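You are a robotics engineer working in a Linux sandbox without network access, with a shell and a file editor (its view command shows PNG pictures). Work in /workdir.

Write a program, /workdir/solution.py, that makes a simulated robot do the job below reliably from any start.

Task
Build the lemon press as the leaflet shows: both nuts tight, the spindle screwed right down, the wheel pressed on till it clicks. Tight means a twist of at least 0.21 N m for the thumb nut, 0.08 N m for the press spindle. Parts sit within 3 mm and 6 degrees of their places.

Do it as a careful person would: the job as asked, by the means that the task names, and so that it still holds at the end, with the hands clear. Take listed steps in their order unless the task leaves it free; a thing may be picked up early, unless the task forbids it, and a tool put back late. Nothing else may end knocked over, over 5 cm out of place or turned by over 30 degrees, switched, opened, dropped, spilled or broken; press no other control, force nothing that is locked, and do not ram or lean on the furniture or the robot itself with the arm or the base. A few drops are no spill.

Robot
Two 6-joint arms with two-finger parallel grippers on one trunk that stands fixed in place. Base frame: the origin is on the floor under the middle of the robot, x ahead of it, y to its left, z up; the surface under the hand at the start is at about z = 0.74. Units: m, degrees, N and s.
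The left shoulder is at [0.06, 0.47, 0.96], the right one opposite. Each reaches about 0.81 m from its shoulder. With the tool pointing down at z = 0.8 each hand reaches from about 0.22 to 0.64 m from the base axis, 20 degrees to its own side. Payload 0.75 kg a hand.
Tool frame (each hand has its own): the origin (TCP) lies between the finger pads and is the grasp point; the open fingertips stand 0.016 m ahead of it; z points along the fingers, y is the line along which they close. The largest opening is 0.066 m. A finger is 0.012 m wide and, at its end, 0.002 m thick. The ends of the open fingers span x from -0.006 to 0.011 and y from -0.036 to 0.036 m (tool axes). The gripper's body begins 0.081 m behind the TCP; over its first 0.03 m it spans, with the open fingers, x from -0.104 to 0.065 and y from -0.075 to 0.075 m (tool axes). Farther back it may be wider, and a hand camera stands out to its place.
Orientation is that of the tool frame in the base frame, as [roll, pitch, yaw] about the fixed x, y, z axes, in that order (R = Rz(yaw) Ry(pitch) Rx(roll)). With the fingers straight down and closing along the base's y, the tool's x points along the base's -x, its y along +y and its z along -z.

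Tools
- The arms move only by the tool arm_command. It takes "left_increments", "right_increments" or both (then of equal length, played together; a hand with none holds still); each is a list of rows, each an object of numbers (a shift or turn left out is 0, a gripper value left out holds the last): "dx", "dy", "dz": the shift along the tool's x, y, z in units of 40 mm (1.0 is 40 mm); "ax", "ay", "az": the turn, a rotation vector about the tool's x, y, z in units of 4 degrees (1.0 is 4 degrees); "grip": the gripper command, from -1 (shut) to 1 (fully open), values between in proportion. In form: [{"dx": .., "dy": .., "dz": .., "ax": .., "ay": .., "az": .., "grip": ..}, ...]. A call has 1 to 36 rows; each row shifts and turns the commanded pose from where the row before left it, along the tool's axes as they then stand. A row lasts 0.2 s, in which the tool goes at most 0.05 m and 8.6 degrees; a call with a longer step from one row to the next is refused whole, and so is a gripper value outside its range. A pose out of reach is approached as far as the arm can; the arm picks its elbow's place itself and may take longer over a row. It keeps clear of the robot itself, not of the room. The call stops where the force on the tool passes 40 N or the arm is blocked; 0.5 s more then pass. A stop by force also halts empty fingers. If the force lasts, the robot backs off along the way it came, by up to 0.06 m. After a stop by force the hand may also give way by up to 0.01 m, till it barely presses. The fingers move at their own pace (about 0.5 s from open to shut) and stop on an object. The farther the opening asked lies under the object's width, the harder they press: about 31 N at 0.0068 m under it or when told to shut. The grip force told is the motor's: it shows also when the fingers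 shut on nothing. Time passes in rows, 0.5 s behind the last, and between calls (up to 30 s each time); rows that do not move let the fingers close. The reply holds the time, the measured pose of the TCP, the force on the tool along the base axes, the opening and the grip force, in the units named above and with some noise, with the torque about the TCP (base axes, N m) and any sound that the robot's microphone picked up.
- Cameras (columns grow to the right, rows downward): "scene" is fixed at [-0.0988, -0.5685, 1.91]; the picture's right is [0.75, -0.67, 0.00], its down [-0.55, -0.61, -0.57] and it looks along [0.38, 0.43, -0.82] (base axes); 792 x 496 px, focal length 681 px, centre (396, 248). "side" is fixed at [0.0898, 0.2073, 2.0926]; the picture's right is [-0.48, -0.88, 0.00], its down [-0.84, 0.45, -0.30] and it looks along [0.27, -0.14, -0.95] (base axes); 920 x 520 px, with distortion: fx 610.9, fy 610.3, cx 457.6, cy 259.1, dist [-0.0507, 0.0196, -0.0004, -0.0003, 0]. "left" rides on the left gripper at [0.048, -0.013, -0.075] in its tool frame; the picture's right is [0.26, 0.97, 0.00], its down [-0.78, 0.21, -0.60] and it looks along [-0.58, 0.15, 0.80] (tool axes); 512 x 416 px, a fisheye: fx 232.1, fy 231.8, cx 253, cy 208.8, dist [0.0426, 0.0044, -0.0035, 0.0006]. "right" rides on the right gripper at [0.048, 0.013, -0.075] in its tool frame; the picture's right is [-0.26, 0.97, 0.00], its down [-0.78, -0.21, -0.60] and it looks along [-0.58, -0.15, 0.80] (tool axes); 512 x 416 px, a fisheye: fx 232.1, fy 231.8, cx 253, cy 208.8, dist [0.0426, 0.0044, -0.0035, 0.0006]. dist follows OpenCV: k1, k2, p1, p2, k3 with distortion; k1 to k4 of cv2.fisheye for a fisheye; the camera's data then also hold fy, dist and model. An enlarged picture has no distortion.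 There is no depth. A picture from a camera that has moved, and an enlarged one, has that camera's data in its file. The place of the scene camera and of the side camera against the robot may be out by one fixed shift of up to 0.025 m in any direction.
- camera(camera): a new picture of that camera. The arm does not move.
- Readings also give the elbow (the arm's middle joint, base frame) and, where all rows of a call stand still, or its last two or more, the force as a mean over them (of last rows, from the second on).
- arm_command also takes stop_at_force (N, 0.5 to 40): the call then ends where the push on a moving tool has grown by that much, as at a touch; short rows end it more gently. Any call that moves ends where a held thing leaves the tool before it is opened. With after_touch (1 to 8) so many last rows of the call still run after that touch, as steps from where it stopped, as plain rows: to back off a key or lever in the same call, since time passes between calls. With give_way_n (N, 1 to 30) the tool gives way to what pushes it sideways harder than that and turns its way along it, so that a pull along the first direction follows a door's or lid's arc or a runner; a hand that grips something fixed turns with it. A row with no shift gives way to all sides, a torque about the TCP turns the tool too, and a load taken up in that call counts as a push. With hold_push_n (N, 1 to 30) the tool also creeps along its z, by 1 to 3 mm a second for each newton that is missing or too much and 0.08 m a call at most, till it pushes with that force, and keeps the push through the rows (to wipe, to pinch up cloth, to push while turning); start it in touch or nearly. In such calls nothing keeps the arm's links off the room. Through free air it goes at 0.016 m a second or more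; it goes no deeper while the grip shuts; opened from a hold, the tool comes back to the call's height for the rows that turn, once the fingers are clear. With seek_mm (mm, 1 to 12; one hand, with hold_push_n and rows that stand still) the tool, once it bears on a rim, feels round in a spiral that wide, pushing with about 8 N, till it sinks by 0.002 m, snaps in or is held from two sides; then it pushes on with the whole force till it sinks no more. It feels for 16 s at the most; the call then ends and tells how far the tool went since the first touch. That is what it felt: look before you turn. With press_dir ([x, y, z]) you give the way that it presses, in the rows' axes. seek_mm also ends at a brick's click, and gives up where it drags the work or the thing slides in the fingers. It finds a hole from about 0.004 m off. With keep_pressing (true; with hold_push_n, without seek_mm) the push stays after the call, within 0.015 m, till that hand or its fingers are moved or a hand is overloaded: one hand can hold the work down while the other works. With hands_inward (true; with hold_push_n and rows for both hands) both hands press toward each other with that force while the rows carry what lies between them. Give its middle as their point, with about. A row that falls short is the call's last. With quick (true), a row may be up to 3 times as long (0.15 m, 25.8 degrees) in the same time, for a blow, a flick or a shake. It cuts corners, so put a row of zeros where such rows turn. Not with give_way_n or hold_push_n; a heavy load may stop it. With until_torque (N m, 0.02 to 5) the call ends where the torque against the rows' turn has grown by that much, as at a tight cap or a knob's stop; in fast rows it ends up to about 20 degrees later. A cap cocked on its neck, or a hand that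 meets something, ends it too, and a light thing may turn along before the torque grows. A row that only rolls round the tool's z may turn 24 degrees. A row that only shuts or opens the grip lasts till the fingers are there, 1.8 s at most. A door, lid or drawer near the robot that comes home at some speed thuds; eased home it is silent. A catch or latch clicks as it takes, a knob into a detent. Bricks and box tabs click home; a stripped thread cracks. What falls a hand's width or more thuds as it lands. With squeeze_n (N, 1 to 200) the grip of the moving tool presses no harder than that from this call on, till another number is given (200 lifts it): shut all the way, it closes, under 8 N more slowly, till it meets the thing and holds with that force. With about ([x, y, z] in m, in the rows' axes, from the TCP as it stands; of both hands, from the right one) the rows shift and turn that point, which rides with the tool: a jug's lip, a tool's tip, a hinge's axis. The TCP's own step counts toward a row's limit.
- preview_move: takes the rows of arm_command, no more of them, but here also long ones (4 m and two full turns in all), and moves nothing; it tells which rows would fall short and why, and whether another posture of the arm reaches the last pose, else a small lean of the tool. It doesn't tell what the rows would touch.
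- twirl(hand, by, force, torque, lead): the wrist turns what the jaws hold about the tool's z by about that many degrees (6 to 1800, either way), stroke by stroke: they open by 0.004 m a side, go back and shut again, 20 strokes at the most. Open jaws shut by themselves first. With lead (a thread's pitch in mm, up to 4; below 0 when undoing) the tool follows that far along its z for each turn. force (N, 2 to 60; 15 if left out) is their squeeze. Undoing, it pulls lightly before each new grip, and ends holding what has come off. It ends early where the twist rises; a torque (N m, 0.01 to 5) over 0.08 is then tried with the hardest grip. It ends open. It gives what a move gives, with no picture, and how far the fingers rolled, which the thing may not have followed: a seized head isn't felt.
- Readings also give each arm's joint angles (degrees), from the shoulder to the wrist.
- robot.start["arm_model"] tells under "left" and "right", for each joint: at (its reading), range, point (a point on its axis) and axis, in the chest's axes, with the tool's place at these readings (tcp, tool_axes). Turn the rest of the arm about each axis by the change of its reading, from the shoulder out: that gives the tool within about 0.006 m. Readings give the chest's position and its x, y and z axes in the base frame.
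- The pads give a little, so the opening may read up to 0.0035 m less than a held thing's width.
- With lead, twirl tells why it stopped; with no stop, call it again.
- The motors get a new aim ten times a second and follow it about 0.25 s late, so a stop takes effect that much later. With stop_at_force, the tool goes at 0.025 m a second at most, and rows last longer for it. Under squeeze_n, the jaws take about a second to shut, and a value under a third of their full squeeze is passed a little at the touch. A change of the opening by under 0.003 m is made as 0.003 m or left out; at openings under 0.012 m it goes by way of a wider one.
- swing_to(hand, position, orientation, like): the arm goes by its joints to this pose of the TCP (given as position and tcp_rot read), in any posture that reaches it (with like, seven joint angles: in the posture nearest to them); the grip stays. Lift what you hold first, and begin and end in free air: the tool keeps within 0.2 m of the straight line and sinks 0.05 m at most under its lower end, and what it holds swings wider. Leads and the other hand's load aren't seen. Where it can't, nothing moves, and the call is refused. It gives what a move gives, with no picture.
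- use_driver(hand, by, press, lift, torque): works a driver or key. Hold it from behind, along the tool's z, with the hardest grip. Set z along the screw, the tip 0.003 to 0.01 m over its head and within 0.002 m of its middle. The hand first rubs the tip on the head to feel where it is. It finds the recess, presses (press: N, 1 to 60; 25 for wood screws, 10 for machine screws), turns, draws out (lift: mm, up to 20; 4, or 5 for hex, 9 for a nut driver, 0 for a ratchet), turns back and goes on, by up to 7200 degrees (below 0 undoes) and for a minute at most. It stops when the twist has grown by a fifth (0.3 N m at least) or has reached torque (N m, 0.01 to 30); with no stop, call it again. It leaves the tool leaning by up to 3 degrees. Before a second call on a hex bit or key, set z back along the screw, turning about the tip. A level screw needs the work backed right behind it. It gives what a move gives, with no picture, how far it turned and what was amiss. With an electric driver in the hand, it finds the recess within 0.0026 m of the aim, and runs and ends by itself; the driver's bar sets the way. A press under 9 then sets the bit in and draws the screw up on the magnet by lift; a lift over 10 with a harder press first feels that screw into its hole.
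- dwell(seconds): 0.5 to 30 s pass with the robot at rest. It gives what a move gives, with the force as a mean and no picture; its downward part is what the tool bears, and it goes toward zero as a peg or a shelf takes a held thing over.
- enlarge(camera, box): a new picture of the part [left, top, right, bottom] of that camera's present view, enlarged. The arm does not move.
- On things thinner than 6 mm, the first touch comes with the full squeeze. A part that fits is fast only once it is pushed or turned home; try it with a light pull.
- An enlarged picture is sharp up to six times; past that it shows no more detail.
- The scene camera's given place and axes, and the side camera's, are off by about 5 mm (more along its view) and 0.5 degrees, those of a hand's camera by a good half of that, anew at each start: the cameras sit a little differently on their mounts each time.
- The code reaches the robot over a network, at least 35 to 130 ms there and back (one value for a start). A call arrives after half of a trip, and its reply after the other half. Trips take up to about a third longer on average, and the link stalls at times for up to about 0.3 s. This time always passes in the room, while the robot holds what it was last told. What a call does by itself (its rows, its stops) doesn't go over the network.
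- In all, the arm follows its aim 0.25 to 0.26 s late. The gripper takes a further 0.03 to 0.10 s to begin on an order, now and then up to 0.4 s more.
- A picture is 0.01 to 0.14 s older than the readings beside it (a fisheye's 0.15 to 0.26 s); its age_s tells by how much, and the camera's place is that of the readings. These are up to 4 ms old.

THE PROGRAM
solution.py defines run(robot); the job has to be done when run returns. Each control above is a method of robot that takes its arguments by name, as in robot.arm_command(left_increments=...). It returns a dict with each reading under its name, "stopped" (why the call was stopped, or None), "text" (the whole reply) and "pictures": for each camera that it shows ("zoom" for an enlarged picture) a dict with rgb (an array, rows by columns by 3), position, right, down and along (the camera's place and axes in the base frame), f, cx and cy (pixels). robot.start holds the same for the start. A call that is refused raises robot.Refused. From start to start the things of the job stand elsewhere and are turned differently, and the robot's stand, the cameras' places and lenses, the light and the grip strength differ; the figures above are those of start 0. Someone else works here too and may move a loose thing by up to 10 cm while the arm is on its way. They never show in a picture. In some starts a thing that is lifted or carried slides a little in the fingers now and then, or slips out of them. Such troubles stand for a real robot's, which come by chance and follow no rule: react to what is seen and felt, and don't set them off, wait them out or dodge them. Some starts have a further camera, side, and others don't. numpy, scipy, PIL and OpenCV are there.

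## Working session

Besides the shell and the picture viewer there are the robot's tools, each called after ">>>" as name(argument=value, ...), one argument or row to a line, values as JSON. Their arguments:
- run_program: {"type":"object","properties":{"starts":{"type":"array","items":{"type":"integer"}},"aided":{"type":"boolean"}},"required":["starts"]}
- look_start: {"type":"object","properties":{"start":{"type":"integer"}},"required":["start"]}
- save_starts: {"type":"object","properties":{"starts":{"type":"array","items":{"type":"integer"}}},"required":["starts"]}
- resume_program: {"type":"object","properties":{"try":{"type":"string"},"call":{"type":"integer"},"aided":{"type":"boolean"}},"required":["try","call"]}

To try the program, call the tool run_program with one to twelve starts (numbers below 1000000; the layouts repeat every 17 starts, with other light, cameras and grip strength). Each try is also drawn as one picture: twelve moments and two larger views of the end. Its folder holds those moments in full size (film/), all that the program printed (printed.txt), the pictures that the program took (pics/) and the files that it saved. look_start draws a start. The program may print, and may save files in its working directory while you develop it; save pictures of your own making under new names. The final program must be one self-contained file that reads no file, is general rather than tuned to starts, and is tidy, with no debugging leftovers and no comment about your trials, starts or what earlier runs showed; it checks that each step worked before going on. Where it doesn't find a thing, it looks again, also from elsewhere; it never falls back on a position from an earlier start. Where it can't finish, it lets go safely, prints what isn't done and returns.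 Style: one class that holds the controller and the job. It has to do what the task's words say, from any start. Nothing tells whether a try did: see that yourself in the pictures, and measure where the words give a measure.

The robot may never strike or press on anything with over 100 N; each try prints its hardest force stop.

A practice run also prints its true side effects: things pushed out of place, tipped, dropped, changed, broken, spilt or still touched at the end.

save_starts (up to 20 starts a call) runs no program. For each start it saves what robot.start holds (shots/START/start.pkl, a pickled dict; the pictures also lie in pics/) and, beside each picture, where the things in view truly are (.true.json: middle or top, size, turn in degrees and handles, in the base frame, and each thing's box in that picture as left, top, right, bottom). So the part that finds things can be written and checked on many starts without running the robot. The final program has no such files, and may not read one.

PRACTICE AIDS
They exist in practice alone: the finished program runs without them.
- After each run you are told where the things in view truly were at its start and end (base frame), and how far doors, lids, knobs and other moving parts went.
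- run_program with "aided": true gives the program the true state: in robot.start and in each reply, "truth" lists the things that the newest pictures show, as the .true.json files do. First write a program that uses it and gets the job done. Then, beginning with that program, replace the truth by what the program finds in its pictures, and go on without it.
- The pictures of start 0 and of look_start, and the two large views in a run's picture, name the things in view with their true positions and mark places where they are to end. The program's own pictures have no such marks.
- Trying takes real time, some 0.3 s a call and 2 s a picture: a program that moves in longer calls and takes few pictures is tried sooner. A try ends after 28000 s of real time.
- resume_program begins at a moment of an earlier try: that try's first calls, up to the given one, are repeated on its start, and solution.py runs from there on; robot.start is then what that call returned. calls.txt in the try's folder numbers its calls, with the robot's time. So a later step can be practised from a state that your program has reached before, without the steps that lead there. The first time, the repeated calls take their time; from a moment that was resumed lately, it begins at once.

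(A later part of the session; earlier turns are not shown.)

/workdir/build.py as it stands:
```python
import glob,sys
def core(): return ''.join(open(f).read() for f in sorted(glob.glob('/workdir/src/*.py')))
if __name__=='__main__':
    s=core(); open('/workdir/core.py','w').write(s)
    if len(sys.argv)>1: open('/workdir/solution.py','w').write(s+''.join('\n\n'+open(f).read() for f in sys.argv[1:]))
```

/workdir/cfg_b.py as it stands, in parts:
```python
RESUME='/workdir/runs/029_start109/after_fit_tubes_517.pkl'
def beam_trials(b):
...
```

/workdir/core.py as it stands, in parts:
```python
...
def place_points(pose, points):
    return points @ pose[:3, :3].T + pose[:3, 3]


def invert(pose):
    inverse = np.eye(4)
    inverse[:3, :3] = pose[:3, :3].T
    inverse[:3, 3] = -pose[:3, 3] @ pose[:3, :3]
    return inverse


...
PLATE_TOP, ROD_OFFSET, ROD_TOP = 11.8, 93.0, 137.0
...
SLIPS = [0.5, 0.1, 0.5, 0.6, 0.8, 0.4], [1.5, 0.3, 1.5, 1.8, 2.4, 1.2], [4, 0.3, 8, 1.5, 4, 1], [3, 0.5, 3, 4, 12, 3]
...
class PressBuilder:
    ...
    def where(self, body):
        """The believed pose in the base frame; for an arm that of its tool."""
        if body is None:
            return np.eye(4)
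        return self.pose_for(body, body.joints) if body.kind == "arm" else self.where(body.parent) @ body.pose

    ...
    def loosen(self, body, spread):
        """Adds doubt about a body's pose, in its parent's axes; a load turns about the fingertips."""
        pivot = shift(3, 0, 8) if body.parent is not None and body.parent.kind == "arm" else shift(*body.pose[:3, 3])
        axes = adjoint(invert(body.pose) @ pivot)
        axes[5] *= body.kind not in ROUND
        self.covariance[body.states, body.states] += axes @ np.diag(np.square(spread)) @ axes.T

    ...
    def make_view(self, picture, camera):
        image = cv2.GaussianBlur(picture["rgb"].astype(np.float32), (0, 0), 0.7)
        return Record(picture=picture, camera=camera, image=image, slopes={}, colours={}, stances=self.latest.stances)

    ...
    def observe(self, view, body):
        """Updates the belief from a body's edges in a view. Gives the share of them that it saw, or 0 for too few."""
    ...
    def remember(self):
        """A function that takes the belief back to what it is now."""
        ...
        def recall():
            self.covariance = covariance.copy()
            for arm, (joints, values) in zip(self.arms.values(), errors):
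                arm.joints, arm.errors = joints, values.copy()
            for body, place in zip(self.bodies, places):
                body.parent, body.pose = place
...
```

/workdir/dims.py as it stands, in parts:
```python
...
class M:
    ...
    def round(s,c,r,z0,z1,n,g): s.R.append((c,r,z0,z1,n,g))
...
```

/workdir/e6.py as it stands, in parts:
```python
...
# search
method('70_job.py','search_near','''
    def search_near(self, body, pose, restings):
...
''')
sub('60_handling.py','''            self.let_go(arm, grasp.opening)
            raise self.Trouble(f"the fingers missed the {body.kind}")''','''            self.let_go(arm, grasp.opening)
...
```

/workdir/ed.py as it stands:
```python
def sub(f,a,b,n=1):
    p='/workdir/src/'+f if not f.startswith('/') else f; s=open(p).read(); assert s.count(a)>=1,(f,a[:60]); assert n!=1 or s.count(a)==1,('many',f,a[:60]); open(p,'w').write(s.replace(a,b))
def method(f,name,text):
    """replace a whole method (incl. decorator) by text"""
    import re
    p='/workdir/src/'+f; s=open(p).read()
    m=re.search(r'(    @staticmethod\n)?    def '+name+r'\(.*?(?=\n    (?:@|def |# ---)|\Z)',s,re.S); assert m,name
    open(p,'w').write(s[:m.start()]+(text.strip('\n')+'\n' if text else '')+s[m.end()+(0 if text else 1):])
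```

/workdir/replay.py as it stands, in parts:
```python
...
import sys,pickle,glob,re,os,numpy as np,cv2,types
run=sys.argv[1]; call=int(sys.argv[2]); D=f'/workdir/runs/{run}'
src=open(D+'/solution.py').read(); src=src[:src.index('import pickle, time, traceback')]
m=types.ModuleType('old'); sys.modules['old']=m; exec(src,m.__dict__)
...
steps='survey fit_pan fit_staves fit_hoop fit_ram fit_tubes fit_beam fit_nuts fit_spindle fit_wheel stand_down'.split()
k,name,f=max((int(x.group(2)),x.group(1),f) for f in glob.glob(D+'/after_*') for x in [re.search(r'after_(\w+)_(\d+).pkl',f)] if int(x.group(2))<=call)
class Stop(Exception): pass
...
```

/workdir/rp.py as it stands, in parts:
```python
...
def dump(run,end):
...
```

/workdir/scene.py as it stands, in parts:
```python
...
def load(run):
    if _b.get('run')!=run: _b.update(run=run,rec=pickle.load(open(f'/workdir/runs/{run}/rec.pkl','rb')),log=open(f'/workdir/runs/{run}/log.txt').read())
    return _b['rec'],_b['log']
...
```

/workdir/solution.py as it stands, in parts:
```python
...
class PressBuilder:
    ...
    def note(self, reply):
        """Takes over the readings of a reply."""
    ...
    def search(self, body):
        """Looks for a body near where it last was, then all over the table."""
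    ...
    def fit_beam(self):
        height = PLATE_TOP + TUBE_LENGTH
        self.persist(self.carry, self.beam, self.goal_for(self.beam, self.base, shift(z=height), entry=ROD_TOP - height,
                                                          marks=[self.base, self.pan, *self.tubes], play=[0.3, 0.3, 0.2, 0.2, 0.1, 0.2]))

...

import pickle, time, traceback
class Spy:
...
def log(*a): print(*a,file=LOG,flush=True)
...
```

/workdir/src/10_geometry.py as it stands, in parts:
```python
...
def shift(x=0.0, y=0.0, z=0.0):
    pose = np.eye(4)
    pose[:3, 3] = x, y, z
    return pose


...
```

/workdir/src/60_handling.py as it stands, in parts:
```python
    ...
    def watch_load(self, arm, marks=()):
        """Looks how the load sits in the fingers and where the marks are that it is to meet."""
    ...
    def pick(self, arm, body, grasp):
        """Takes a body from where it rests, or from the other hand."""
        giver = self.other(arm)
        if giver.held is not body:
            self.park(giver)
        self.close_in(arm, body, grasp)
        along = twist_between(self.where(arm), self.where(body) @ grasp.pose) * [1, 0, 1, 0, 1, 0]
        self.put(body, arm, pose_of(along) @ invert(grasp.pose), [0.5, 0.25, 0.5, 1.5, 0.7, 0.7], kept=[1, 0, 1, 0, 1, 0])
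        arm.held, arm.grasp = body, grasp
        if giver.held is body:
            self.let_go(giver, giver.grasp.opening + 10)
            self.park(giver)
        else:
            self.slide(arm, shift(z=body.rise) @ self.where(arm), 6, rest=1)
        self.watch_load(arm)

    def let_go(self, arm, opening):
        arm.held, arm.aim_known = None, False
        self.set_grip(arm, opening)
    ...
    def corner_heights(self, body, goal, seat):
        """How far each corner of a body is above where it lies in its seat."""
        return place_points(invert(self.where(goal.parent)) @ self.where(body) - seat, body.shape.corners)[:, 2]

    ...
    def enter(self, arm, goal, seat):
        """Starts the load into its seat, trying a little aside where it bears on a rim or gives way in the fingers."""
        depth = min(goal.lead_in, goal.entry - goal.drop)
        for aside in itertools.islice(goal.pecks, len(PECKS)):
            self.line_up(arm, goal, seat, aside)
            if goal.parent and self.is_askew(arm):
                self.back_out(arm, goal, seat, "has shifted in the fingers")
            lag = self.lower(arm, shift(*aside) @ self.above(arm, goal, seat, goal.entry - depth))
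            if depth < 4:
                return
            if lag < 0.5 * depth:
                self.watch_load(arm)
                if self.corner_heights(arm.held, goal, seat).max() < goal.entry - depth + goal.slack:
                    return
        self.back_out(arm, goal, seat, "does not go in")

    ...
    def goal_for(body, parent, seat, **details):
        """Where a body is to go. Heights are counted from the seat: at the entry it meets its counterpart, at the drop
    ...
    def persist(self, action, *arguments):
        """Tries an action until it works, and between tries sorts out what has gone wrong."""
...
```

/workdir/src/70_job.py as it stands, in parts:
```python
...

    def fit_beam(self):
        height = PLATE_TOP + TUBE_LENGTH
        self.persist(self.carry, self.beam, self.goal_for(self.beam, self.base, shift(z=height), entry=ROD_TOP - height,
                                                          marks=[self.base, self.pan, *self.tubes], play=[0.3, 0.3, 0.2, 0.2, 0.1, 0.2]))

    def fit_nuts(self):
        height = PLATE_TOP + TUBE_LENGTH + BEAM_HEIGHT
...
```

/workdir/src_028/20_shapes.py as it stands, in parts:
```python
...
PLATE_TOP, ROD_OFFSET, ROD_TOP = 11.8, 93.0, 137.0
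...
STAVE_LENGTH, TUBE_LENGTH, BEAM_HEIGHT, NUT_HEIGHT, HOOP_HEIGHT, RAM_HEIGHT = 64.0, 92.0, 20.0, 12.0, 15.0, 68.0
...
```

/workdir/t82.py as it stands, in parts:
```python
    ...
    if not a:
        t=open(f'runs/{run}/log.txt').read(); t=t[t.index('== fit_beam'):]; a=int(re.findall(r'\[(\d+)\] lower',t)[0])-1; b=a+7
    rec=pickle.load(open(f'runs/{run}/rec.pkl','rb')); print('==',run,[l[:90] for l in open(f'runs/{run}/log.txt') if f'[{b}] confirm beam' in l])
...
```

View /workdir/v/a.png

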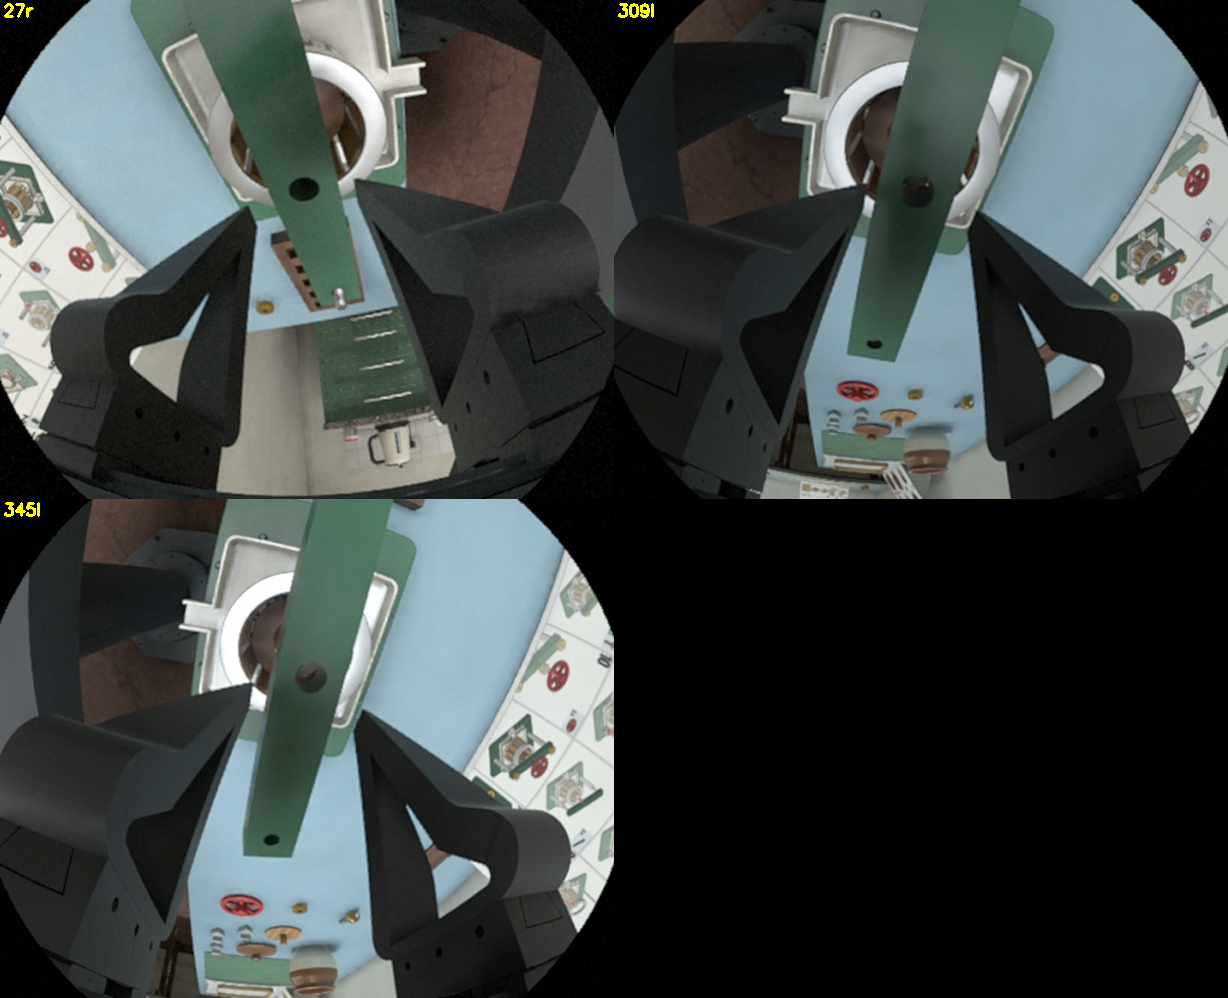

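```bash
cd /workdir && export OMP_NUM_THREADS=1; cat src/40_vision.py | sed -n 60,189p; cat m4.py | head -40
```

```text
        for other, other_pose, margin in [(shape, camera @ pose, -0.35)] + screens:
            to_other = invert(other_pose) @ camera
            seen[seen] = ~self.blocked(other.planes, place_points(to_other @ pose, points[seen]), to_other[:3, 3], margin)
        return seen

    def edges(self, view, shape, pose, screens):
        """The points and tangents of the shape's edges and outlines that show in the view."""
        eye = invert(pose)[:3, 3]
        across = np.cross(shape.tangents, eye - shape.points)
        sine = np.clip(shape.radii / (length(across)[:, None] + 1e-9), -1, 1)
        points = shape.points + shape.radii * (np.sqrt(1 - sine ** 2) * unit(across) + sine * np.cross(unit(across), shape.tangents))
        keep = length(np.cross(unit(points - eye), shape.tangents)) > 0.15
        keep[keep] = self.visible(view, shape, pose, points[keep], screens)
        return points[keep], shape.tangents[keep]

    def pixel_flow(self, view, pose, points):
        """The points' pixels, and how these move for a unit of each twist of the shape."""
        pixels = self.project(view.picture, place_points(pose, points))
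        moved = [self.project(view.picture, place_points(pose @ pose_of(step), points)) for step in 0.01 * np.eye(6)]
        return pixels, (np.stack(moved, axis=2) - pixels[..., None]) / 0.01

    def pixel_normals(self, view, pose, points, tangents):
        along = unit(self.project(view.picture, place_points(pose, points + 0.02 * tangents))
                     - self.project(view.picture, place_points(pose, points)))
        return along[:, ::-1] * [-1, 1]

    @staticmethod
    def slopes(view, blur):
        """The strength of the picture's edges across eight directions, less what all directions share, in hundredths."""
        if blur not in view.slopes:
            image = np.log(cv2.GaussianBlur(view.image, (0, 0), 0.6 * blur) + 25)
            across, down = cv2.Sobel(image, -1, 1, 0) / 8, cv2.Sobel(image, -1, 0, 1) / 8
            maps = np.stack([length(across * float(np.cos(a)) + down * float(np.sin(a))) for a in np.arange(8) * np.pi / 8])
            maps = maps / (maps.max(axis=0) + 0.06 / blur)
            view.slopes[blur] = np.rint(100 * (maps - maps.mean(axis=0))).astype(np.int8)
        return view.slopes[blur]

    def search_edges(self, view, pose, points, tangents, root):
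        """Searches the likely poses (pose + root @ offset) on ever finer grids for the best overlap of edges."""
        pick = np.linspace(0, len(points) - 1, min(len(points), 160)).astype(int)
        points, tangents = points[pick], tangents[pick]
        height, width = view.image.shape[:2]
        offset, reach = np.zeros(6), None
        while True:
            here = pose @ pose_of(root @ offset)
            pixels, flow = self.pixel_flow(view, here, points)
            normals = self.pixel_normals(view, here, points, tangents)
            if reach is None:
                _, spread, axes = np.linalg.svd((flow @ root).reshape(-1, 6) / np.sqrt(len(points)), full_matrices=False)
                reach = 3 * spread
            if reach.max() < 4:
                return offset
            step = next(s for s in (2, 3, 4, 6, 8, 12, 16, 24, 32, 64) if np.prod(2 * (reach // s) + 1) < 30000 or s == 64)
            ticks = [np.arange(-(r // step), r // step + 1) * step / max(s, 1e-9) for r, s in zip(reach, spread)]
            trials = np.stack(np.meshgrid(*ticks), axis=-1).reshape(-1, 6) @ axes
            direction = np.round(np.arctan2(normals[:, 1], normals[:, 0]) * 8 / np.pi).astype(int) % 8
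            scores = []
            for batch in np.array_split(trials, len(trials) // 1000 + 1):
                moved = (batch @ (flow @ root).reshape(-1, 6).T + pixels.ravel() + 0.5).astype(np.int32)
                rows, columns = moved[:, 1::2].clip(0, height - 1), moved[:, ::2].clip(0, width - 1)
                scores.append(self.slopes(view, step)[direction, rows, columns].mean(axis=1))
            offset = offset + trials[np.argmax(np.concatenate(scores) - 0.4 * np.sum((offset + trials) ** 2, axis=1))]
            reach = np.minimum(reach, 1.5 * step if step > 2 else 0)

    @staticmethod
    def match_edges(view, pixels, normals, spread):
        """For each point, the distance along its normal to the likeliest edge, and that edge's strength."""
        reach = int(2 * spread) + 2
        ticks = np.arange(-reach - 1, reach + 2)
        profile = 0
        for aside in (-1.5, 0, 1.5):
            at = (pixels + aside * normals[:, ::-1] * [1, -1])[:, None] + ticks[:, None] * normals[:, None]
            profile += cv2.remap(view.image, at.astype(np.float32), None, cv2.INTER_LINEAR, borderMode=cv2.BORDER_REPLICATE)
        slope = length((profile[:, 2:] - profile[:, :-2]) / (profile.mean(axis=1, keepdims=True) + 75)) / 2
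        before, here, after = slope[:, :-2], slope[:, 1:-1], slope[:, 2:]
        score = ((here >= before) & (here > after)) * np.minimum(here, 0.2) * np.exp(-0.5 * (ticks[2:-2] / spread) ** 2)
        rows, best = np.arange(len(pixels)), score.argmax(axis=1)
        before, here, after = before[rows, best], here[rows, best], after[rows, best]
        fraction = np.clip(0.5 * (before - after) / np.minimum(before - 2 * here + after, -1e-9), -0.5, 0.5)
        return ticks[2:-2][best] + fraction, np.clip((here - 0.012) / 0.04, 0, 1) * (score[rows, best] > 0)

    def fit(self, view, body):
        """Fits a body's edges to a view, within what the belief allows; None if too little of it shows."""
        start = invert(self.where(view.camera)) @ self.where(body)
        screens = self.screens(view.camera, body)
        points, tangents = self.edges(view, body.shape, start, screens)
        if len(points) < 15:
            return None
        matrix = self.relative_sensitivity(body, view.camera)
        matrix[5] *= body.kind not in ROUND
        floor = np.square(np.r_[[0.12] * 3, [0.15 / body.shape.radius / RADIAN] * 3])
        root = np.linalg.cholesky(matrix @ self.covariance @ matrix.T + np.diag(floor))
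        offset = self.search_edges(view, start, points, tangents, root)
        for spread in (3.0, 2.0, 1.5, 1.2):
            pose = start @ pose_of(root @ offset)
            if spread > 1.8:
                points, tangents = self.edges(view, body.shape, pose, screens)
                if len(points) < 15:
                    return None
            pixels, flow = self.pixel_flow(view, pose, points)
            normals = self.pixel_normals(view, pose, points, tangents)
            distance, strength = self.match_edges(view, pixels, normals, spread)
            flow = np.einsum("ni,nij->nj", normals, flow)
            noise = np.hypot(0.35, 0.25 * length(flow[:, :3]))
            flow, step = flow @ root, np.zeros(6)
            for tolerance in np.geomspace(spread, 0.5 * spread, 4):
                miss = (distance - flow @ step) / np.maximum(tolerance, 1.5 * noise)
                weight = strength / (1 + miss ** 2) ** 2 / noise ** 2 * min(0.4, 60 / len(points))
                information = flow.T @ (flow * weight[:, None]) + np.eye(6)
                step = np.linalg.solve(information, flow.T @ (weight * distance) - offset)
            offset = offset + step
        agreeing = (np.abs(distance - flow @ step) < 2 * noise) & (strength > 0.1)
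        lit = self.colour_map(view, "dark")[tuple(np.int32(pixels[:, ::-1] + 0.5).clip(0, np.subtract(view.image.shape[:2], 1)).T)] < 0.5
        return Record(pose=start @ pose_of(root @ offset), offset=offset, information=information,
                      gain=np.linalg.solve(root, matrix @ self.covariance).T,
                      share=agreeing.sum() / max(np.sum(agreeing | lit), 0.6 * len(points)))

    def observe(self, view, body):
        """Updates the belief from a body's edges in a view. Gives the share of them that it saw, or 0 for too few."""
        for _ in range(3):
            fit = self.fit(view, body)
            if fit is None or fit.share < 0.4 or length(fit.offset) > 7:
                return 0.0
            before = self.where(view.camera), self.where(body)
            self.correct(fit.gain @ fit.offset)
            if np.abs(twist_between(invert(before[0]) @ before[1], fit.pose)).max() < 4:
                break
        self.covariance -= fit.gain @ (np.eye(6) - np.linalg.inv(fit.information)) @ fit.gain.T
        return fit.share

# one zoomed look_round view per case: m4.py run:call:index ...
import sys,pickle,cv2,numpy as np
ims=[]
for a in sys.argv[1:]:
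    run,k,n=a.split(':'); k=int(k); rec=pickle.load(open(f'runs/{run}/rec.pkl','rb'))
    js=[j for j in range(k+1,len(rec)) if 'belief' in rec[j]][:3]
    for i in n:
        j=js[int(i)]; p=list(rec[j]['pictures'].values())[0]
        im=cv2.imdecode(p['rgb'],1)[:270,90:420,::-1].copy(); cv2.putText(im,f'{run[-2:]}:{j}',(2,14),0,.5,(0,255,255),1); ims.append(im)
while len(ims)%4: ims.append(np.zeros_like(ims[0]))
cv2.imwrite('v/a.png',np.vstack([np.hstack(ims[i:i+4]) for i in range(0,len(ims),4)]))
```

```bash
cd /workdir && export OMP_NUM_THREADS=1 && cat > t83.py <<'E'
# replay the beam step of runs, dump belief+picture before each look that follows the lead-in
import sys,pickle,glob,re,types,numpy as np,cv2,copy
for run in sys.argv[1:]:
    D=f'/workdir/runs/{run}'; full=open(D+'/solution.py').read(); src=full[:full.index('import pickle, time, traceback')]
    m=types.ModuleType('old'); sys.modules['old']=m; exec(src,m.__dict__); rec=pickle.load(open(D+'/rec.pkl','rb'))
    t=open(D+'/log.txt').read(); special=run.startswith('030')
    if not special: t=t[t.index('== fit_beam'):].split('== fit_nuts')[0]
    want=[int(x) for x in re.findall(r'lower .*\n *\[(\d+)\] confirm beam',t)]
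    if special: want=[w for w in want if w<345]
    f='/workdir/runs/029_start109/after_fit_tubes_517.pkl' if special else glob.glob(D+'/after_fit_tubes*')[0]; K=[0 if special else int(re.search(r'_(\d+).pkl',f).group(1))]
    class Stop(Exception): pass
    class R:
        Refused=KeyError; rec=[{}]*5
        def __getattr__(s,n):
            def g(**a):
                K[0]+=1
                if K[0]>max(want): raise Stop
                r=dict(rec[K[0]]); assert r['call']==n,(K,n,r['call']); r['pictures']={c:dict(p,rgb=cv2.imdecode(p['rgb'],1)) for c,p in r['pictures'].items()}
                if K[0] in want:
                    b.robot=None
                    for x in b.arms.values(): x.view.slopes={}; x.view.colours={}
                    pickle.dump((b.__dict__,a['camera'],r['pictures']),open(f'cases/beam_{run}_{K[0]}.pkl','wb')); b.robot=s
                return r
            return g
    b=m.PressBuilder.__new__(m.PressBuilder); b.__dict__.update(pickle.load(open(f,'rb'))); b.robot=R()
    try:
        if special:
            b.note(rec[0])
            for a in b.arms.values(): a.aim=a.joints; a.aim_known=False
            exec(open('cfg_b.py').read(),m.__dict__); m.beam_trials(b)
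        else: b.fit_beam()
    except (Stop,m.PressBuilder.Trouble,AssertionError) as e: print(run,want,'end',K,repr(e))
E
(python3 t83.py 030_start109 > v/o1.txt 2>&1 & python3 t83.py 029_start109 026_start105 026_start104 029_start115 029_start110 029_start113 029_start117 021_start53 026_start101 > v/o2.txt 2>&1; wait); tail -3 v/o1.txt; cat v/o2.txt
```

```text
   stuck 6.5 13.4
lower (1, 0) 0.7 lag 11.2 True -0.2 19.2 None 5
030_start109 [21, 49, 128, 139, 165, 185, 211, 243, 278, 301, 305, 330, 338, 342] end [343] Stop()
029_start109 [541] end [542] Stop()
026_start105 [518, 533] end [534] Stop()
026_start104 [531, 544] end [545] Stop()
029_start115 [531, 538] end [539] Stop()
029_start110 [535] end [536] Stop()
029_start113 [537] end [538] Stop()
029_start117 [588] end [589] Stop()
021_start53 [532, 547] end [548] Stop()
026_start101 [526] end [527] Stop()
```

```bash
cd /workdir && export OMP_NUM_THREADS=1 && python3 build.py && cat > t84.py <<'E'
import sys,pickle,glob,types,core
from core import *
sys.modules['old']=core
import __main__
np.set_printoptions(precision=1,suppress=True,linewidth=200)
for f in sorted(glob.glob('cases/beam_*.pkl')):
    d,side,pics=pickle.load(open(f,'rb')); b=core.PressBuilder.__new__(core.PressBuilder); b.__dict__.update(d)
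    arm=b.arms[side]; v=b.make_view(pics[side],arm.camera); beam=b.beam
    goal=Record(parent=b.base); rel=invert(b.where(b.base))@b.where(beam)
    def ends(): return place_points(invert(b.where(b.base))@b.where(beam),np.array([[-93,0,0],[93,0,0.]]))[:,2]-ROD_TOP
    out=[f[11:-4],ends()]; recall=b.remember()
    for sp in (SLIPS[0],SLIPS[1],[0.5,0.1,0.5,0.6,3,0.4],[0.3,0.1,0.3,0.3,2,0.3]):
        b.loosen(beam,sp); s=b.observe(v,beam); out+=['|',round(s,2),ends()]; recall()
    print(*out)
E
python3 t84.py
```

```text
021_start53_532 [-6.  -6.8] | 0.99 [-5.7 -6.8] | 0.99 [-5.6 -6.8] | 0.99 [-5.7 -6.8] | 0.99 [-5.7 -6.8]
021_start53_547 [-10.1 -11.2] | 0.99 [-10.2 -11.1] | 0.99 [-10.2 -11.1] | 0.99 [-10.2 -11.1] | 0.99 [-10.2 -11.1]
026_start101_526 [-5.6 -5.8] | 0.97 [-5.6 -5.5] | 0.97 [-5.6 -5.5] | 0.97 [-5.6 -5.5] | 0.97 [-5.6 -5.5]
026_start104_531 [-5.8 -6. ] | 0.98 [-6.3 -6. ] | 0.98 [-6.4 -6.1] | 0.98 [-6.3 -6. ] | 0.98 [-6.2 -6. ]
026_start104_544 [-8.5 -9.6] | 0.98 [-8.5 -9.5] | 0.98 [-8.5 -9.5] | 0.98 [-8.5 -9.5] | 0.98 [-8.5 -9.5]
026_start105_518 [-9.8 -8.9] | 0.88 [-9.2 -9.5] | 0.87 [-9.2 -9.6] | 0.88 [-9.1 -9.6] | 0.88 [-9.2 -9.6]
026_start105_533 [-7.5 -7.6] | 0.93 [-7.9 -7.2] | 0.92 [-7.9 -7.1] | 0.93 [-7.9 -7.1] | 0.93 [-7.9 -7.2]
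029_start109_541 [-6.1 -7.2] | 0.82 [-5.6 -6.8] | 0.87 [  0.5 -13.5] | 0.87 [  0.5 -13.5] | 0.87 [  0.5 -13.5]
029_start110_535 [ -9.7 -10.1] | 0.98 [-10.   -9.9] | 0.98 [-10.1  -9.9] | 0.98 [-10.   -9.9] | 0.98 [-10.   -9.9]
029_start113_537 [-6.1 -6.5] | 1.0 [-6.1 -6.6] | 1.0 [-6.1 -6.6] | 1.0 [-6.1 -6.6] | 1.0 [-6.1 -6.6]
029_start115_531 [-9.3 -9.1] | 0.69 [-12.3  -6.1] | 0.98 [-17.7  -0.5] | 0.98 [-17.8  -0.5] | 0.98 [-17.8  -0.5]
029_start115_538 [-12.1 -12.4] | 0.98 [-12.5 -12.1] | 0.98 [-12.6 -12.1] | 0.98 [-12.5 -12.1] | 0.98 [-12.5 -12.1]
029_start117_588 [-5.3 -5.5] | 0.98 [-5.5 -5.3] | 0.97 [-5.4 -5.3] | 0.97 [-5.5 -5.3] | 0.97 [-5.5 -5.3]
030_start109_128 [14.6 15.6] | 0.98 [13.3 16.7] | 0.98 [13.3 16.7] | 0.98 [13.3 16.8] | 0.98 [13.3 16.8]
030_start109_139 [-9.3 -7.9] | 0.93 [-9.1 -8. ] | 0.93 [-9.1 -8. ] | 0.93 [-9.1 -8. ] | 0.93 [-9.1 -8. ]
030_start109_165 [-4.3 -5.4] | 0.97 [-4.2 -5.6] | 0.98 [-4.2 -5.5] | 0.97 [-4.2 -5.6] | 0.97 [-4.2 -5.6]
030_start109_185 [-7.9 -7.8] | 0.99 [-7.8 -7.6] | 0.99 [-7.8 -7.5] | 0.99 [-7.8 -7.6] | 1.0 [-7.8 -7.7]
030_start109_21 [-11.2 -12.3] | 0.98 [-10.5 -12.5] | 0.98 [-10.4 -12.5] | 0.98 [-10.5 -12.5] | 0.98 [-10.6 -12.6]
030_start109_211 [-7.4 -7.2] | 1.0 [-7.  -7.1] | 1.0 [-7.  -6.9] | 1.0 [-7.  -7.1] | 1.0 [-7.1 -7.2]
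030_start109_243 [-10.5  -8.6] | 0.99 [-10.5  -8.7] | 0.99 [-10.5  -8.7] | 0.99 [-10.5  -8.7] | 0.99 [-10.5  -8.6]
030_start109_278 [-9.6 -8.9] | 1.0 [-9.4 -9.1] | 1.0 [-9.4 -9.1] | 1.0 [-9.4 -9.1] | 1.0 [-9.4 -9.1]
030_start109_301 [-9.9 -8.3] | 1.0 [-9.7 -8.5] | 1.0 [-9.7 -8.5] | 1.0 [-9.7 -8.6] | 1.0 [-9.7 -8.6]
030_start109_305 [-22.6 -24.5] | 0.76 [-20.3 -26.2] | 0.99 [-15.2 -31.7] | 0.99 [-15.2 -31.7] | 0.99 [-15.2 -31.7]
030_start109_330 [-5.3 -5.6] | 0.73 [-4.1 -7.3] | 0.99 [ -0.3 -10.1] | 0.99 [ -0.3 -10.1] | 0.99 [ -0.3 -10.1]
030_start109_338 [-5.4 -5.6] | 0.99 [-0.7 -9.6] | 0.99 [-0.6 -9.7] | 0.99 [-0.6 -9.8] | 0.99 [-0.7 -9.9]
030_start109_342 [-5.9 -7.4] | 0.78 [-5.3 -8.3] | 0.99 [ -0.5 -12.3] | 0.99 [ -0.5 -12.4] | 0.99 [ -0.6 -12.4]
030_start109_49 [-9.8 -9.4] | 0.99 [-9.8 -9.1] | 0.99 [-9.8 -9. ] | 0.99 [-9.8 -9.1] | 0.99 [-9.9 -9.2]
```

```bash
cd /workdir && export OMP_NUM_THREADS=1 && python3 - <<'E'
from ed import *
sub('60_handling.py','''                self.watch_load(arm)
                if self.corner_heights(arm.held, goal, seat).max() < goal.entry - depth + goal.slack:
                    return
''','''                self.loosen(arm.held, [0, 0, 0, 0, arm.held.shape.radius / 40, 0])
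                self.watch_load(arm)
                heights = self.corner_heights(arm.held, goal, seat)
                if heights.max() < goal.entry - depth + goal.slack and np.ptp(heights) < 7:
                    return
''')
sub('60_handling.py','''        """Starts the load into its seat, trying a little aside where it bears on a rim or gives way in the fingers."""''',
'''        """Starts the load into its seat, trying a little aside where it bears on a rim or gives way in the fingers.
        A long load that catches at one end is levered round in them."""''')
method('70_job.py','fit_beam','''    def fit_beam(self):
        height = PLATE_TOP + TUBE_LENGTH
        goal = self.goal_for(self.beam, self.base, shift(z=height), entry=ROD_TOP - height, lead_in=6, slack=4.5,
                             marks=[self.base, self.pan, *self.tubes], play=[0.3, 0.3, 0.2, 0.2, 0.1, 0.2])
        self.persist(self.carry, self.beam, goal)
''')
E
python3 build.py final.py; awk '{n=length($0); if(n>120)a++; if(n>130)b++; if(n>140)c++} END{print NR,a,b,c}' solution.py; sed -n 1,84p src/10_geometry.py; sed -n 26,208p src/20_shapes.py; sed -n 221,310p src/20_shapes.py
```

```text
2314 101 33 4
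"""Builds the lemon press with two arms.

Lengths are in millimetres and angles in degrees. A pose is a 4 x 4 matrix; a twist is a shift followed by a
rotation vector. The poses of all things and the arms' calibration form one Kalman filter, which is fed by
fitting the edges of each thing's shape to the cameras' pictures.
"""
import contextlib
import itertools
from types import SimpleNamespace as Record

import cv2
import numpy as np
from scipy.ndimage import binary_erosion
from scipy.spatial import ConvexHull, cKDTree
from scipy.spatial.transform import Rotation

TABLE = 740.0
RADIAN = np.pi / 180
UP = np.array([0.0, 0.0, 1.0])


# ---------------------------------------------------------------------------------------------------- geometry

def shift(x=0.0, y=0.0, z=0.0):
    pose = np.eye(4)
    pose[:3, 3] = x, y, z
    return pose


def turn(axis, angle):
    i, j = {"x": (1, 2), "y": (2, 0), "z": (0, 1)}[axis]
    pose = np.eye(4)
    pose[i, i] = pose[j, j] = np.cos(angle * RADIAN)
    pose[j, i] = np.sin(angle * RADIAN)
    pose[i, j] = -pose[j, i]
    return pose


def on_table(x, y, yaw=0.0):
    return shift(x, y, TABLE) @ turn("z", yaw)


def yaw_of(pose):
    return np.arctan2(pose[1, 0], pose[0, 0]) / RADIAN


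def angle_between(a, b):
    return np.arctan2(length(np.cross(a, b)), np.dot(a, b)) / RADIAN


def length(vectors):
    return np.linalg.norm(vectors, axis=-1)


def unit(vectors):
    return vectors / (length(vectors)[..., None] + 1e-12)


def spread_out(points, count):
    """The indices of that many points which lie far from each other."""
    picks, distance = [0], length(points - points[0])
    while len(picks) < min(count, len(points)):
        picks.append(int(distance.argmax()))
        distance = np.minimum(distance, length(points - points[picks[-1]]))
    return picks


def place_points(pose, points):
    return points @ pose[:3, :3].T + pose[:3, 3]


def invert(pose):
    inverse = np.eye(4)
    inverse[:3, :3] = pose[:3, :3].T
    inverse[:3, 3] = -pose[:3, 3] @ pose[:3, :3]
    return inverse


def pose_of(twist):
    pose = shift(*twist[:3])
    pose[:3, :3] = cv2.Rodrigues(np.asarray(twist[3:], float) * RADIAN)[0]
    return pose



def turned(outline, angle):
    return np.asarray(outline, float) @ turn("z", angle)[:2, :2].T


def at_height(outline, z):
    return np.c_[outline, np.full(len(outline), z)]


def add_edge(shape, corners, spacing, radius=0.0):
    """Samples a chain of straight lines evenly."""
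    corners = np.asarray(corners, float)
    steps = np.diff(corners, axis=0)
    along = np.r_[0, np.cumsum(length(steps))]
    count = max(1, round(along[-1] / spacing))
    marks = (np.arange(count) + 0.5) * along[-1] / count
    piece = np.searchsorted(along, marks) - 1
    shape.radii += [radius] * count
    shape.tangents.append(unit(steps[piece]))
    shape.points.append(corners[piece] + unit(steps[piece]) * (marks - along[piece])[:, None])


def add_rim(shape, outline, z, spacing, radius=0.0):
    add_edge(shape, at_height(np.vstack([outline, outline[:1]]), z), spacing, radius)


def add_uprights(shape, outline, bottom, top, spacing):
    for x, y in outline:
        add_edge(shape, [(x, y, bottom), (x, y, top)], spacing)


def add_prism(shape, outline, bottom, top, colour):
    shape.solids.append((np.vstack([at_height(outline, bottom), at_height(outline, top)]), colour))


def add_cylinder(shape, radius, bottom, top, colour, centre=(0, 0), spacing=None):
    add_prism(shape, circle(radius, centre, 16), bottom, top, colour)
    for side in (-1, 1) if spacing else ():
        add_edge(shape, [(*centre, bottom), (*centre, top)], spacing, side * radius)


def add_ring(shape, inner, outer, bottom, top, colour, pieces=16):
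    inside, outside = circle(inner / np.cos(np.pi / pieces), corners=pieces), circle(outer, corners=pieces)
    for k in range(pieces):
        add_prism(shape, [inside[k - 1], outside[k - 1], outside[k], inside[k]], bottom, top, colour)


def depth_in(planes, points):
    """How far each point lies inside each solid (points by solids); negative outside."""
    heights = points @ planes[..., :3].reshape(-1, 3).T + planes[..., 3].ravel()
    return -heights.reshape(len(points), *planes.shape[:2]).max(axis=2)


def finish(shape, spacing=4.0):
    """Turns the lists into arrays, the solids into their faces' planes, and samples the skin."""
    shape.points, shape.tangents = (np.vstack(rows + [np.zeros((0, 3))]) for rows in (shape.points, shape.tangents))
    shape.radii = np.reshape(shape.radii, (-1, 1))
    planes, skin, colours = [], [], []
    for corners, colour in shape.solids:
        hull = ConvexHull(corners)
        faces = np.unique(hull.equations.round(4) + 0.0, axis=0)
        planes.append(np.resize(faces, (MOST_FACES, 4)))
        for face in faces:
            flat = corners[np.abs(corners @ face[:3] + face[3]) < 0.05]
            middle = flat.mean(axis=0)
            axes = np.linalg.svd(flat - middle)[2][:2]
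            reach = np.abs((flat - middle) @ axes.T).max(axis=0)
            ticks = [((np.arange(n) + 0.5) / n * 2 - 1) * r for r, n in zip(reach, np.ceil(2 * reach / spacing))]
            grid = middle + np.array(list(itertools.product(*ticks))) @ axes
            grid = grid[depth_in(faces[None], grid)[:, 0] > -0.1]
            skin.append(np.c_[grid, np.tile(face[:3], (len(grid), 1))])
            colours += [colour] * len(grid)
    shape.planes, skin = np.array(planes), np.vstack(skin)
    outer = depth_in(shape.planes, skin[:, :3] + 0.3 * skin[:, 3:]).max(axis=1) < 0
    shape.skin, shape.normals, shape.colours = skin[outer, :3], skin[outer, 3:], np.array(colours)[outer]
    shape.corners = np.vstack([corners for corners, _ in shape.solids])
    shape.middle = (shape.corners.min(axis=0) + shape.corners.max(axis=0)) / 2
    shape.half = shape.corners.max(axis=0) - shape.middle
    shape.radius = length(shape.corners - shape.middle).max()
    return shape


def base_shape():
    shape = new_shape()
    add_rim(shape, rectangle(114.5, 82.5, rounding=11.6), 11.5, 8)
    add_rim(shape, rectangle(115, 83, rounding=12), 1.0, 12)
    add_prism(shape, rectangle(115, 83, rounding=12, corners=12), 0, 11.5, "green")
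    for peg in np.vstack([rectangle(45, 74.5), rectangle(74.5, 45)]):
        add_cylinder(shape, 3.8, 11.5, 16.5, "green", peg, 2.5)
        add_rim(shape, circle(3.8, peg), 12, 4)
    for x in (-ROD_OFFSET, ROD_OFFSET):
        add_cylinder(shape, 3.95, 11.5, ROD_TOP - 1, "steel", (x, 0), 5)
        add_rim(shape, circle(3, (x, 0)), ROD_TOP, 2)
    return finish(shape)


def pan_shape():
    shape = new_shape()
    add_rim(shape, rectangle(69.7, 69.7, rounding=9.7), 19.5, 7)
    add_rim(shape, rectangle(70, 70, rounding=10), 0.7, 10)
    add_rim(shape, rectangle(67.7, 67.7, rounding=7.7), 19.5, 10)
    add_prism(shape, rectangle(70, 70, rounding=10, corners=12), 0, PAN_FLOOR, "cream")
    add_cylinder(shape, 35, 0, BOSS_TOP, "cream")
    for angle in range(0, 360, 90):
        add_prism(shape, turned(rectangle(1.2, 63, (68.8, 0)), angle), 0, 19.7, "cream")
    add_prism(shape, rectangle(11.9, 13, (0, -83)), 0, PAN_FLOOR, "cream")
    for side in (-1, 1):
        add_prism(shape, rectangle(1.25, 13, (side * 10.65, -83)), 0, 15, "cream")
        add_edge(shape, [(side * 11.9, -72, 15), (side * 11.9, -96, 15)], 4)
    add_edge(shape, [(-11.9, -72, 0.3), (-11.9, -96, 0.3), (11.9, -96, 0.3), (11.9, -72, 0.3)], 4)
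    for angle in range(90, 450, 36):
        wall = turned(rectangle(1.2, 7.8, (46.4, 0)), angle)
        wedge = np.vstack([turned([(35.3, 9.6), (44.7, 9.6)], angle), turned([(44.7, -9.6), (35.3, -9.6)], angle + 36)])
        for outline in (wall, wedge):
            add_prism(shape, outline, 0, BOSS_TOP, "cream")
            add_rim(shape, outline, BOSS_TOP, 4)
        add_edge(shape, at_height(turned([(35, -7.5), (35, 7.5)], angle), BOSS_TOP), 4)
    return finish(shape)


def rack_shape():
    shape = new_shape()
    outline = rectangle(90, 45)
    add_rim(shape, outline, 19, 6)
    add_rim(shape, outline, 0, 8)
    add_uprights(shape, outline, 1, 18, 6)
    add_prism(shape, outline, 0, 19, "brown")
    for slot in RACK_SLOTS:
        add_rim(shape, rectangle(10.25, 5.9, slot[:2, 3]), 19, 8)
    return finish(shape)


def stave_shape():
    shape = new_shape()
    add_uprights(shape, rectangle(8.9, 4.4), 3, STAVE_LENGTH - 3, 4)
    for z, end in ((2.3, 0.0), (STAVE_LENGTH - 2.3, STAVE_LENGTH)):
        add_rim(shape, rectangle(9.05, 4.55), z, 2)
        add_rim(shape, rectangle(7.5, 3.0), end, 2)
    shape.solids.append((np.vstack([at_height(rectangle(8.8, 4.3), z) for z in (2.3, STAVE_LENGTH - 2.3)]
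                                   + [at_height(rectangle(7.5, 3.0), z) for z in (0, STAVE_LENGTH)]), "wood"))
    return finish(shape, 3)


def hoop_shape():
    shape = new_shape()
    for radius, z in ((49.05, HOOP_HEIGHT), (37.3, HOOP_HEIGHT - 0.3), (37.25, 12.1), (49.2, -0.5), (46.8, 0.5)):
        add_rim(shape, circle(radius), z, 5)
    add_ring(shape, 37.3, 49.3, 12, HOOP_HEIGHT, "steel", 24)
    add_ring(shape, 46.7, 49.3, 0, 12, "steel", 24)
    return finish(shape)


def ram_shape():
    shape = new_shape()
    add_rim(shape, circle(33.95), 12.9, 4)
    add_rim(shape, circle(34.05), 0.7, 4)
    add_rim(shape, circle(13.85), RAM_HEIGHT - 0.35, 3)
    add_cylinder(shape, 34, 0, 13, "wood", spacing=4)
    add_cylinder(shape, 14, 13, RAM_HEIGHT - 3, "wood", spacing=4)
    add_cylinder(shape, 14, RAM_HEIGHT - 3, RAM_HEIGHT, "steel")
    return finish(shape)


def stand_shape():
    shape = new_shape()
    for outline, top in ((rectangle(52.5, 30, (5, 0)), 6), (rectangle(22.5, 30, (80, 0)), 24)):
        add_rim(shape, outline, top, 5)
        add_prism(shape, outline, 0, top, "brown")
    add_rim(shape, rectangle(75, 30, (27.5, 0)), 0, 6)
    add_rim(shape, circle(7.5, (80, 0)), 24, 3)
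    for slot in STAND_SLOTS:
        add_cylinder(shape, 3.6, 6, 24, "brown", slot[:2, 3])
    return finish(shape)


def tube_shape():
    shape = new_shape()
    add_cylinder(shape, 9, 0, TUBE_LENGTH, "steel", spacing=4)
    for radius, z in itertools.product((9, 4.4), (0, TUBE_LENGTH)):
        add_rim(shape, circle(radius), z, 2)
    return finish(shape)


def nut_shape():
    shape = new_shape()
    add_cylinder(shape, 15, 1.3, NUT_HEIGHT - 1.3, "brass", spacing=2.5)
    add_cylinder(shape, 14, 1.3, NUT_HEIGHT, "gleaming brass")
    add_cylinder(shape, 9.5, 0, 1.3, "gleaming brass")
    for radius, z, spacing in ((14.95, 1.4, 2.5), (14.35, NUT_HEIGHT - 0.5, 2.5), (4.3, NUT_HEIGHT - 0.5, 1.5),
                               (10.3, -1.1, 3), (10.0, -3.6, 3), (4.5, -2.0, 1.5)):
        add_rim(shape, circle(radius), z, spacing)
    return finish(shape)


def spindle_shape():
    """Its origin lies under the collar, its z points to the stub."""
    shape = new_shape()
    add_cylinder(shape, 14, 0, COLLAR_HEIGHT, "brass", spacing=2)
    add_cylinder(shape, 5, COLLAR_HEIGHT, STUB_TOP, "steel", spacing=2)
    add_cylinder(shape, 6, 3 - THREAD_LENGTH, 0, "steel", spacing=2)
    add_cylinder(shape, 3.5, -THREAD_LENGTH, 0, "steel")
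    for radius, z in ((13.7, 0.5), (13.5, COLLAR_HEIGHT - 0.1), (4.6, STUB_TOP), (3.2, 0.4 - THREAD_LENGTH)):
        add_rim(shape, circle(radius), z, 2)
    return finish(shape, 3)


def wheel_shape():
    shape = new_shape()
    add_cylinder(shape, 12, 0, WHEEL_HEIGHT, "red", spacing=2.5)
    add_ring(shape, 33.8, 41.4, 1.4, 9.8, "red", 24)
    add_rim(shape, circle(37.8), 7.4, 3, 4.2)
    for radius, z, spacing in ((11.8, WHEEL_HEIGHT, 2.5), (11.7, -0.3, 3), (34.05, 9.8, 4), (33.4, 1.3, 4), (41.7, 1.3, 4)):
        add_rim(shape, circle(radius), z, spacing)
    return finish(shape)


def finger_shape(side):
    """A finger on the tool's positive or negative y, with the jaws shut."""
    def inner(x, z):
        return x, side * FINGER_SLOPE * (TIP_Z - z), z

    def outer(x, z):
        return x, side * min(1.6 + 0.455 * (TIP_Z - z), 27), z

    shape = new_shape()
    blade = [(-1.45, TIP_Z), (8.5, TIP_Z), (18.6, -36), (-19.9, -36)]
    knuckle = [(18.6, -36), (28, -45), (29, -53), (22, -62), (-22, -62), (-27, -55), (-19.9, -36)]
    for outline in (blade, knuckle, rectangle(20, 7, (0, -68))):
        shape.solids.append((np.array([face(x, z) for x, z in outline for face in (inner, outer)]), "dark"))
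    add_edge(shape, [outer(16.4, -25), outer(8.5, TIP_Z)], 1.5)
    add_edge(shape, [inner(*blade[3]), inner(*blade[0]), inner(*blade[1])], 1.5)
    return finish(shape)


def palm_shape(side):
    """The rail, the motor, the hand camera and the bracket behind the fingers."""
    shape = new_shape()
    for outline, front, back in ((rectangle(20, 75), -74, -101), (rectangle(32, 27, (-9, 0)), -89, -215),
                                 (rectangle(23, 13, (43, 13 * side)), -68, -93),
                                 (rectangle(40, 23, (-78, 0)), -95, -143)):
        add_prism(shape, outline, back, front, "dark")
    return finish(shape, 8)


RACK_SLOTS = [shift(34 * k, y, 5) for y in (-26, 26) for k in range(-2, 3)]
STAND_SLOTS = [shift(x, 0, 6) for x in (-27.5, 27.5)]

ROUND = ("hoop", "ram", "tube", "nut", "spindle", "wheel")

# The ways in which each thing can rest on the table, each with the turn after which it looks the same.
UPRIGHT = np.eye(4)
RESTINGS = {"base": [(turn("z", -180), 180)], "pan": [(UPRIGHT, 360)], "rack": [(UPRIGHT, 180)], "stand": [(UPRIGHT, 360)],
            "hoop": [(UPRIGHT, 0)], "wheel": [(UPRIGHT, 0)], "beam": [(UPRIGHT, 180)],
            "nut": [(UPRIGHT, 0), (shift(z=11.2) @ turn("y", 180), 0), (shift(-6, 0, 14.9) @ turn("y", 90), 360)],
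            "ram": [(UPRIGHT, 0), (shift(z=36.4) @ turn("y", 110), 360), (shift(z=17) @ turn("y", 30), 360)],
            "spindle": [(shift(z=13.8) @ turn("y", 80.5), 360), (shift(z=THREAD_LENGTH), 0)],
            "stave": [(UPRIGHT, 180), (shift(0, 32, 4.4) @ turn("x", 90), 180), (shift(-32, 0, 8.9) @ turn("y", 90), 180)],
            "tube": [(UPRIGHT, 0), (shift(-46, 0, 9) @ turn("y", 90), 180)]}

# The looks of each material: mean and spread of log(red / green), log(blue / green) and log(green), less the table's.
COLOURS = {"table": [((0, 0, -0.05), (0.04, 0.04, 0.3))],
           "green": [((-0.17, -0.29, -0.45), (0.13, 0.08, 0.35))],
           "brown": [((0.42, -0.2, -0.85), (0.12, 0.09, 0.35))],
           "wood": [((0.46, -0.42, -0.55), (0.14, 0.11, 0.5))],
           "cream": [((0.2, -0.14, 0.25), (0.07, 0.08, 0.25))],
           "steel": [((0.13, -0.08, -0.35), (0.09, 0.075, 0.55)), ((0.06, -0.04, -0.85), (0.07, 0.06, 0.25))],
           "brass": [((0.33, -0.8, -0.4), (0.13, 0.27, 0.7)), ((0.22, -0.4, -0.7), (0.09, 0.15, 0.4))],
           "gleaming brass": [((0.33, -0.8, -0.4), (0.13, 0.27, 0.7)), ((0.19, -0.3, 0.45), (0.07, 0.22, 0.2))],
           "red": [((1.0, -0.17, -0.85), (0.28, 0.18, 0.45))]}
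```

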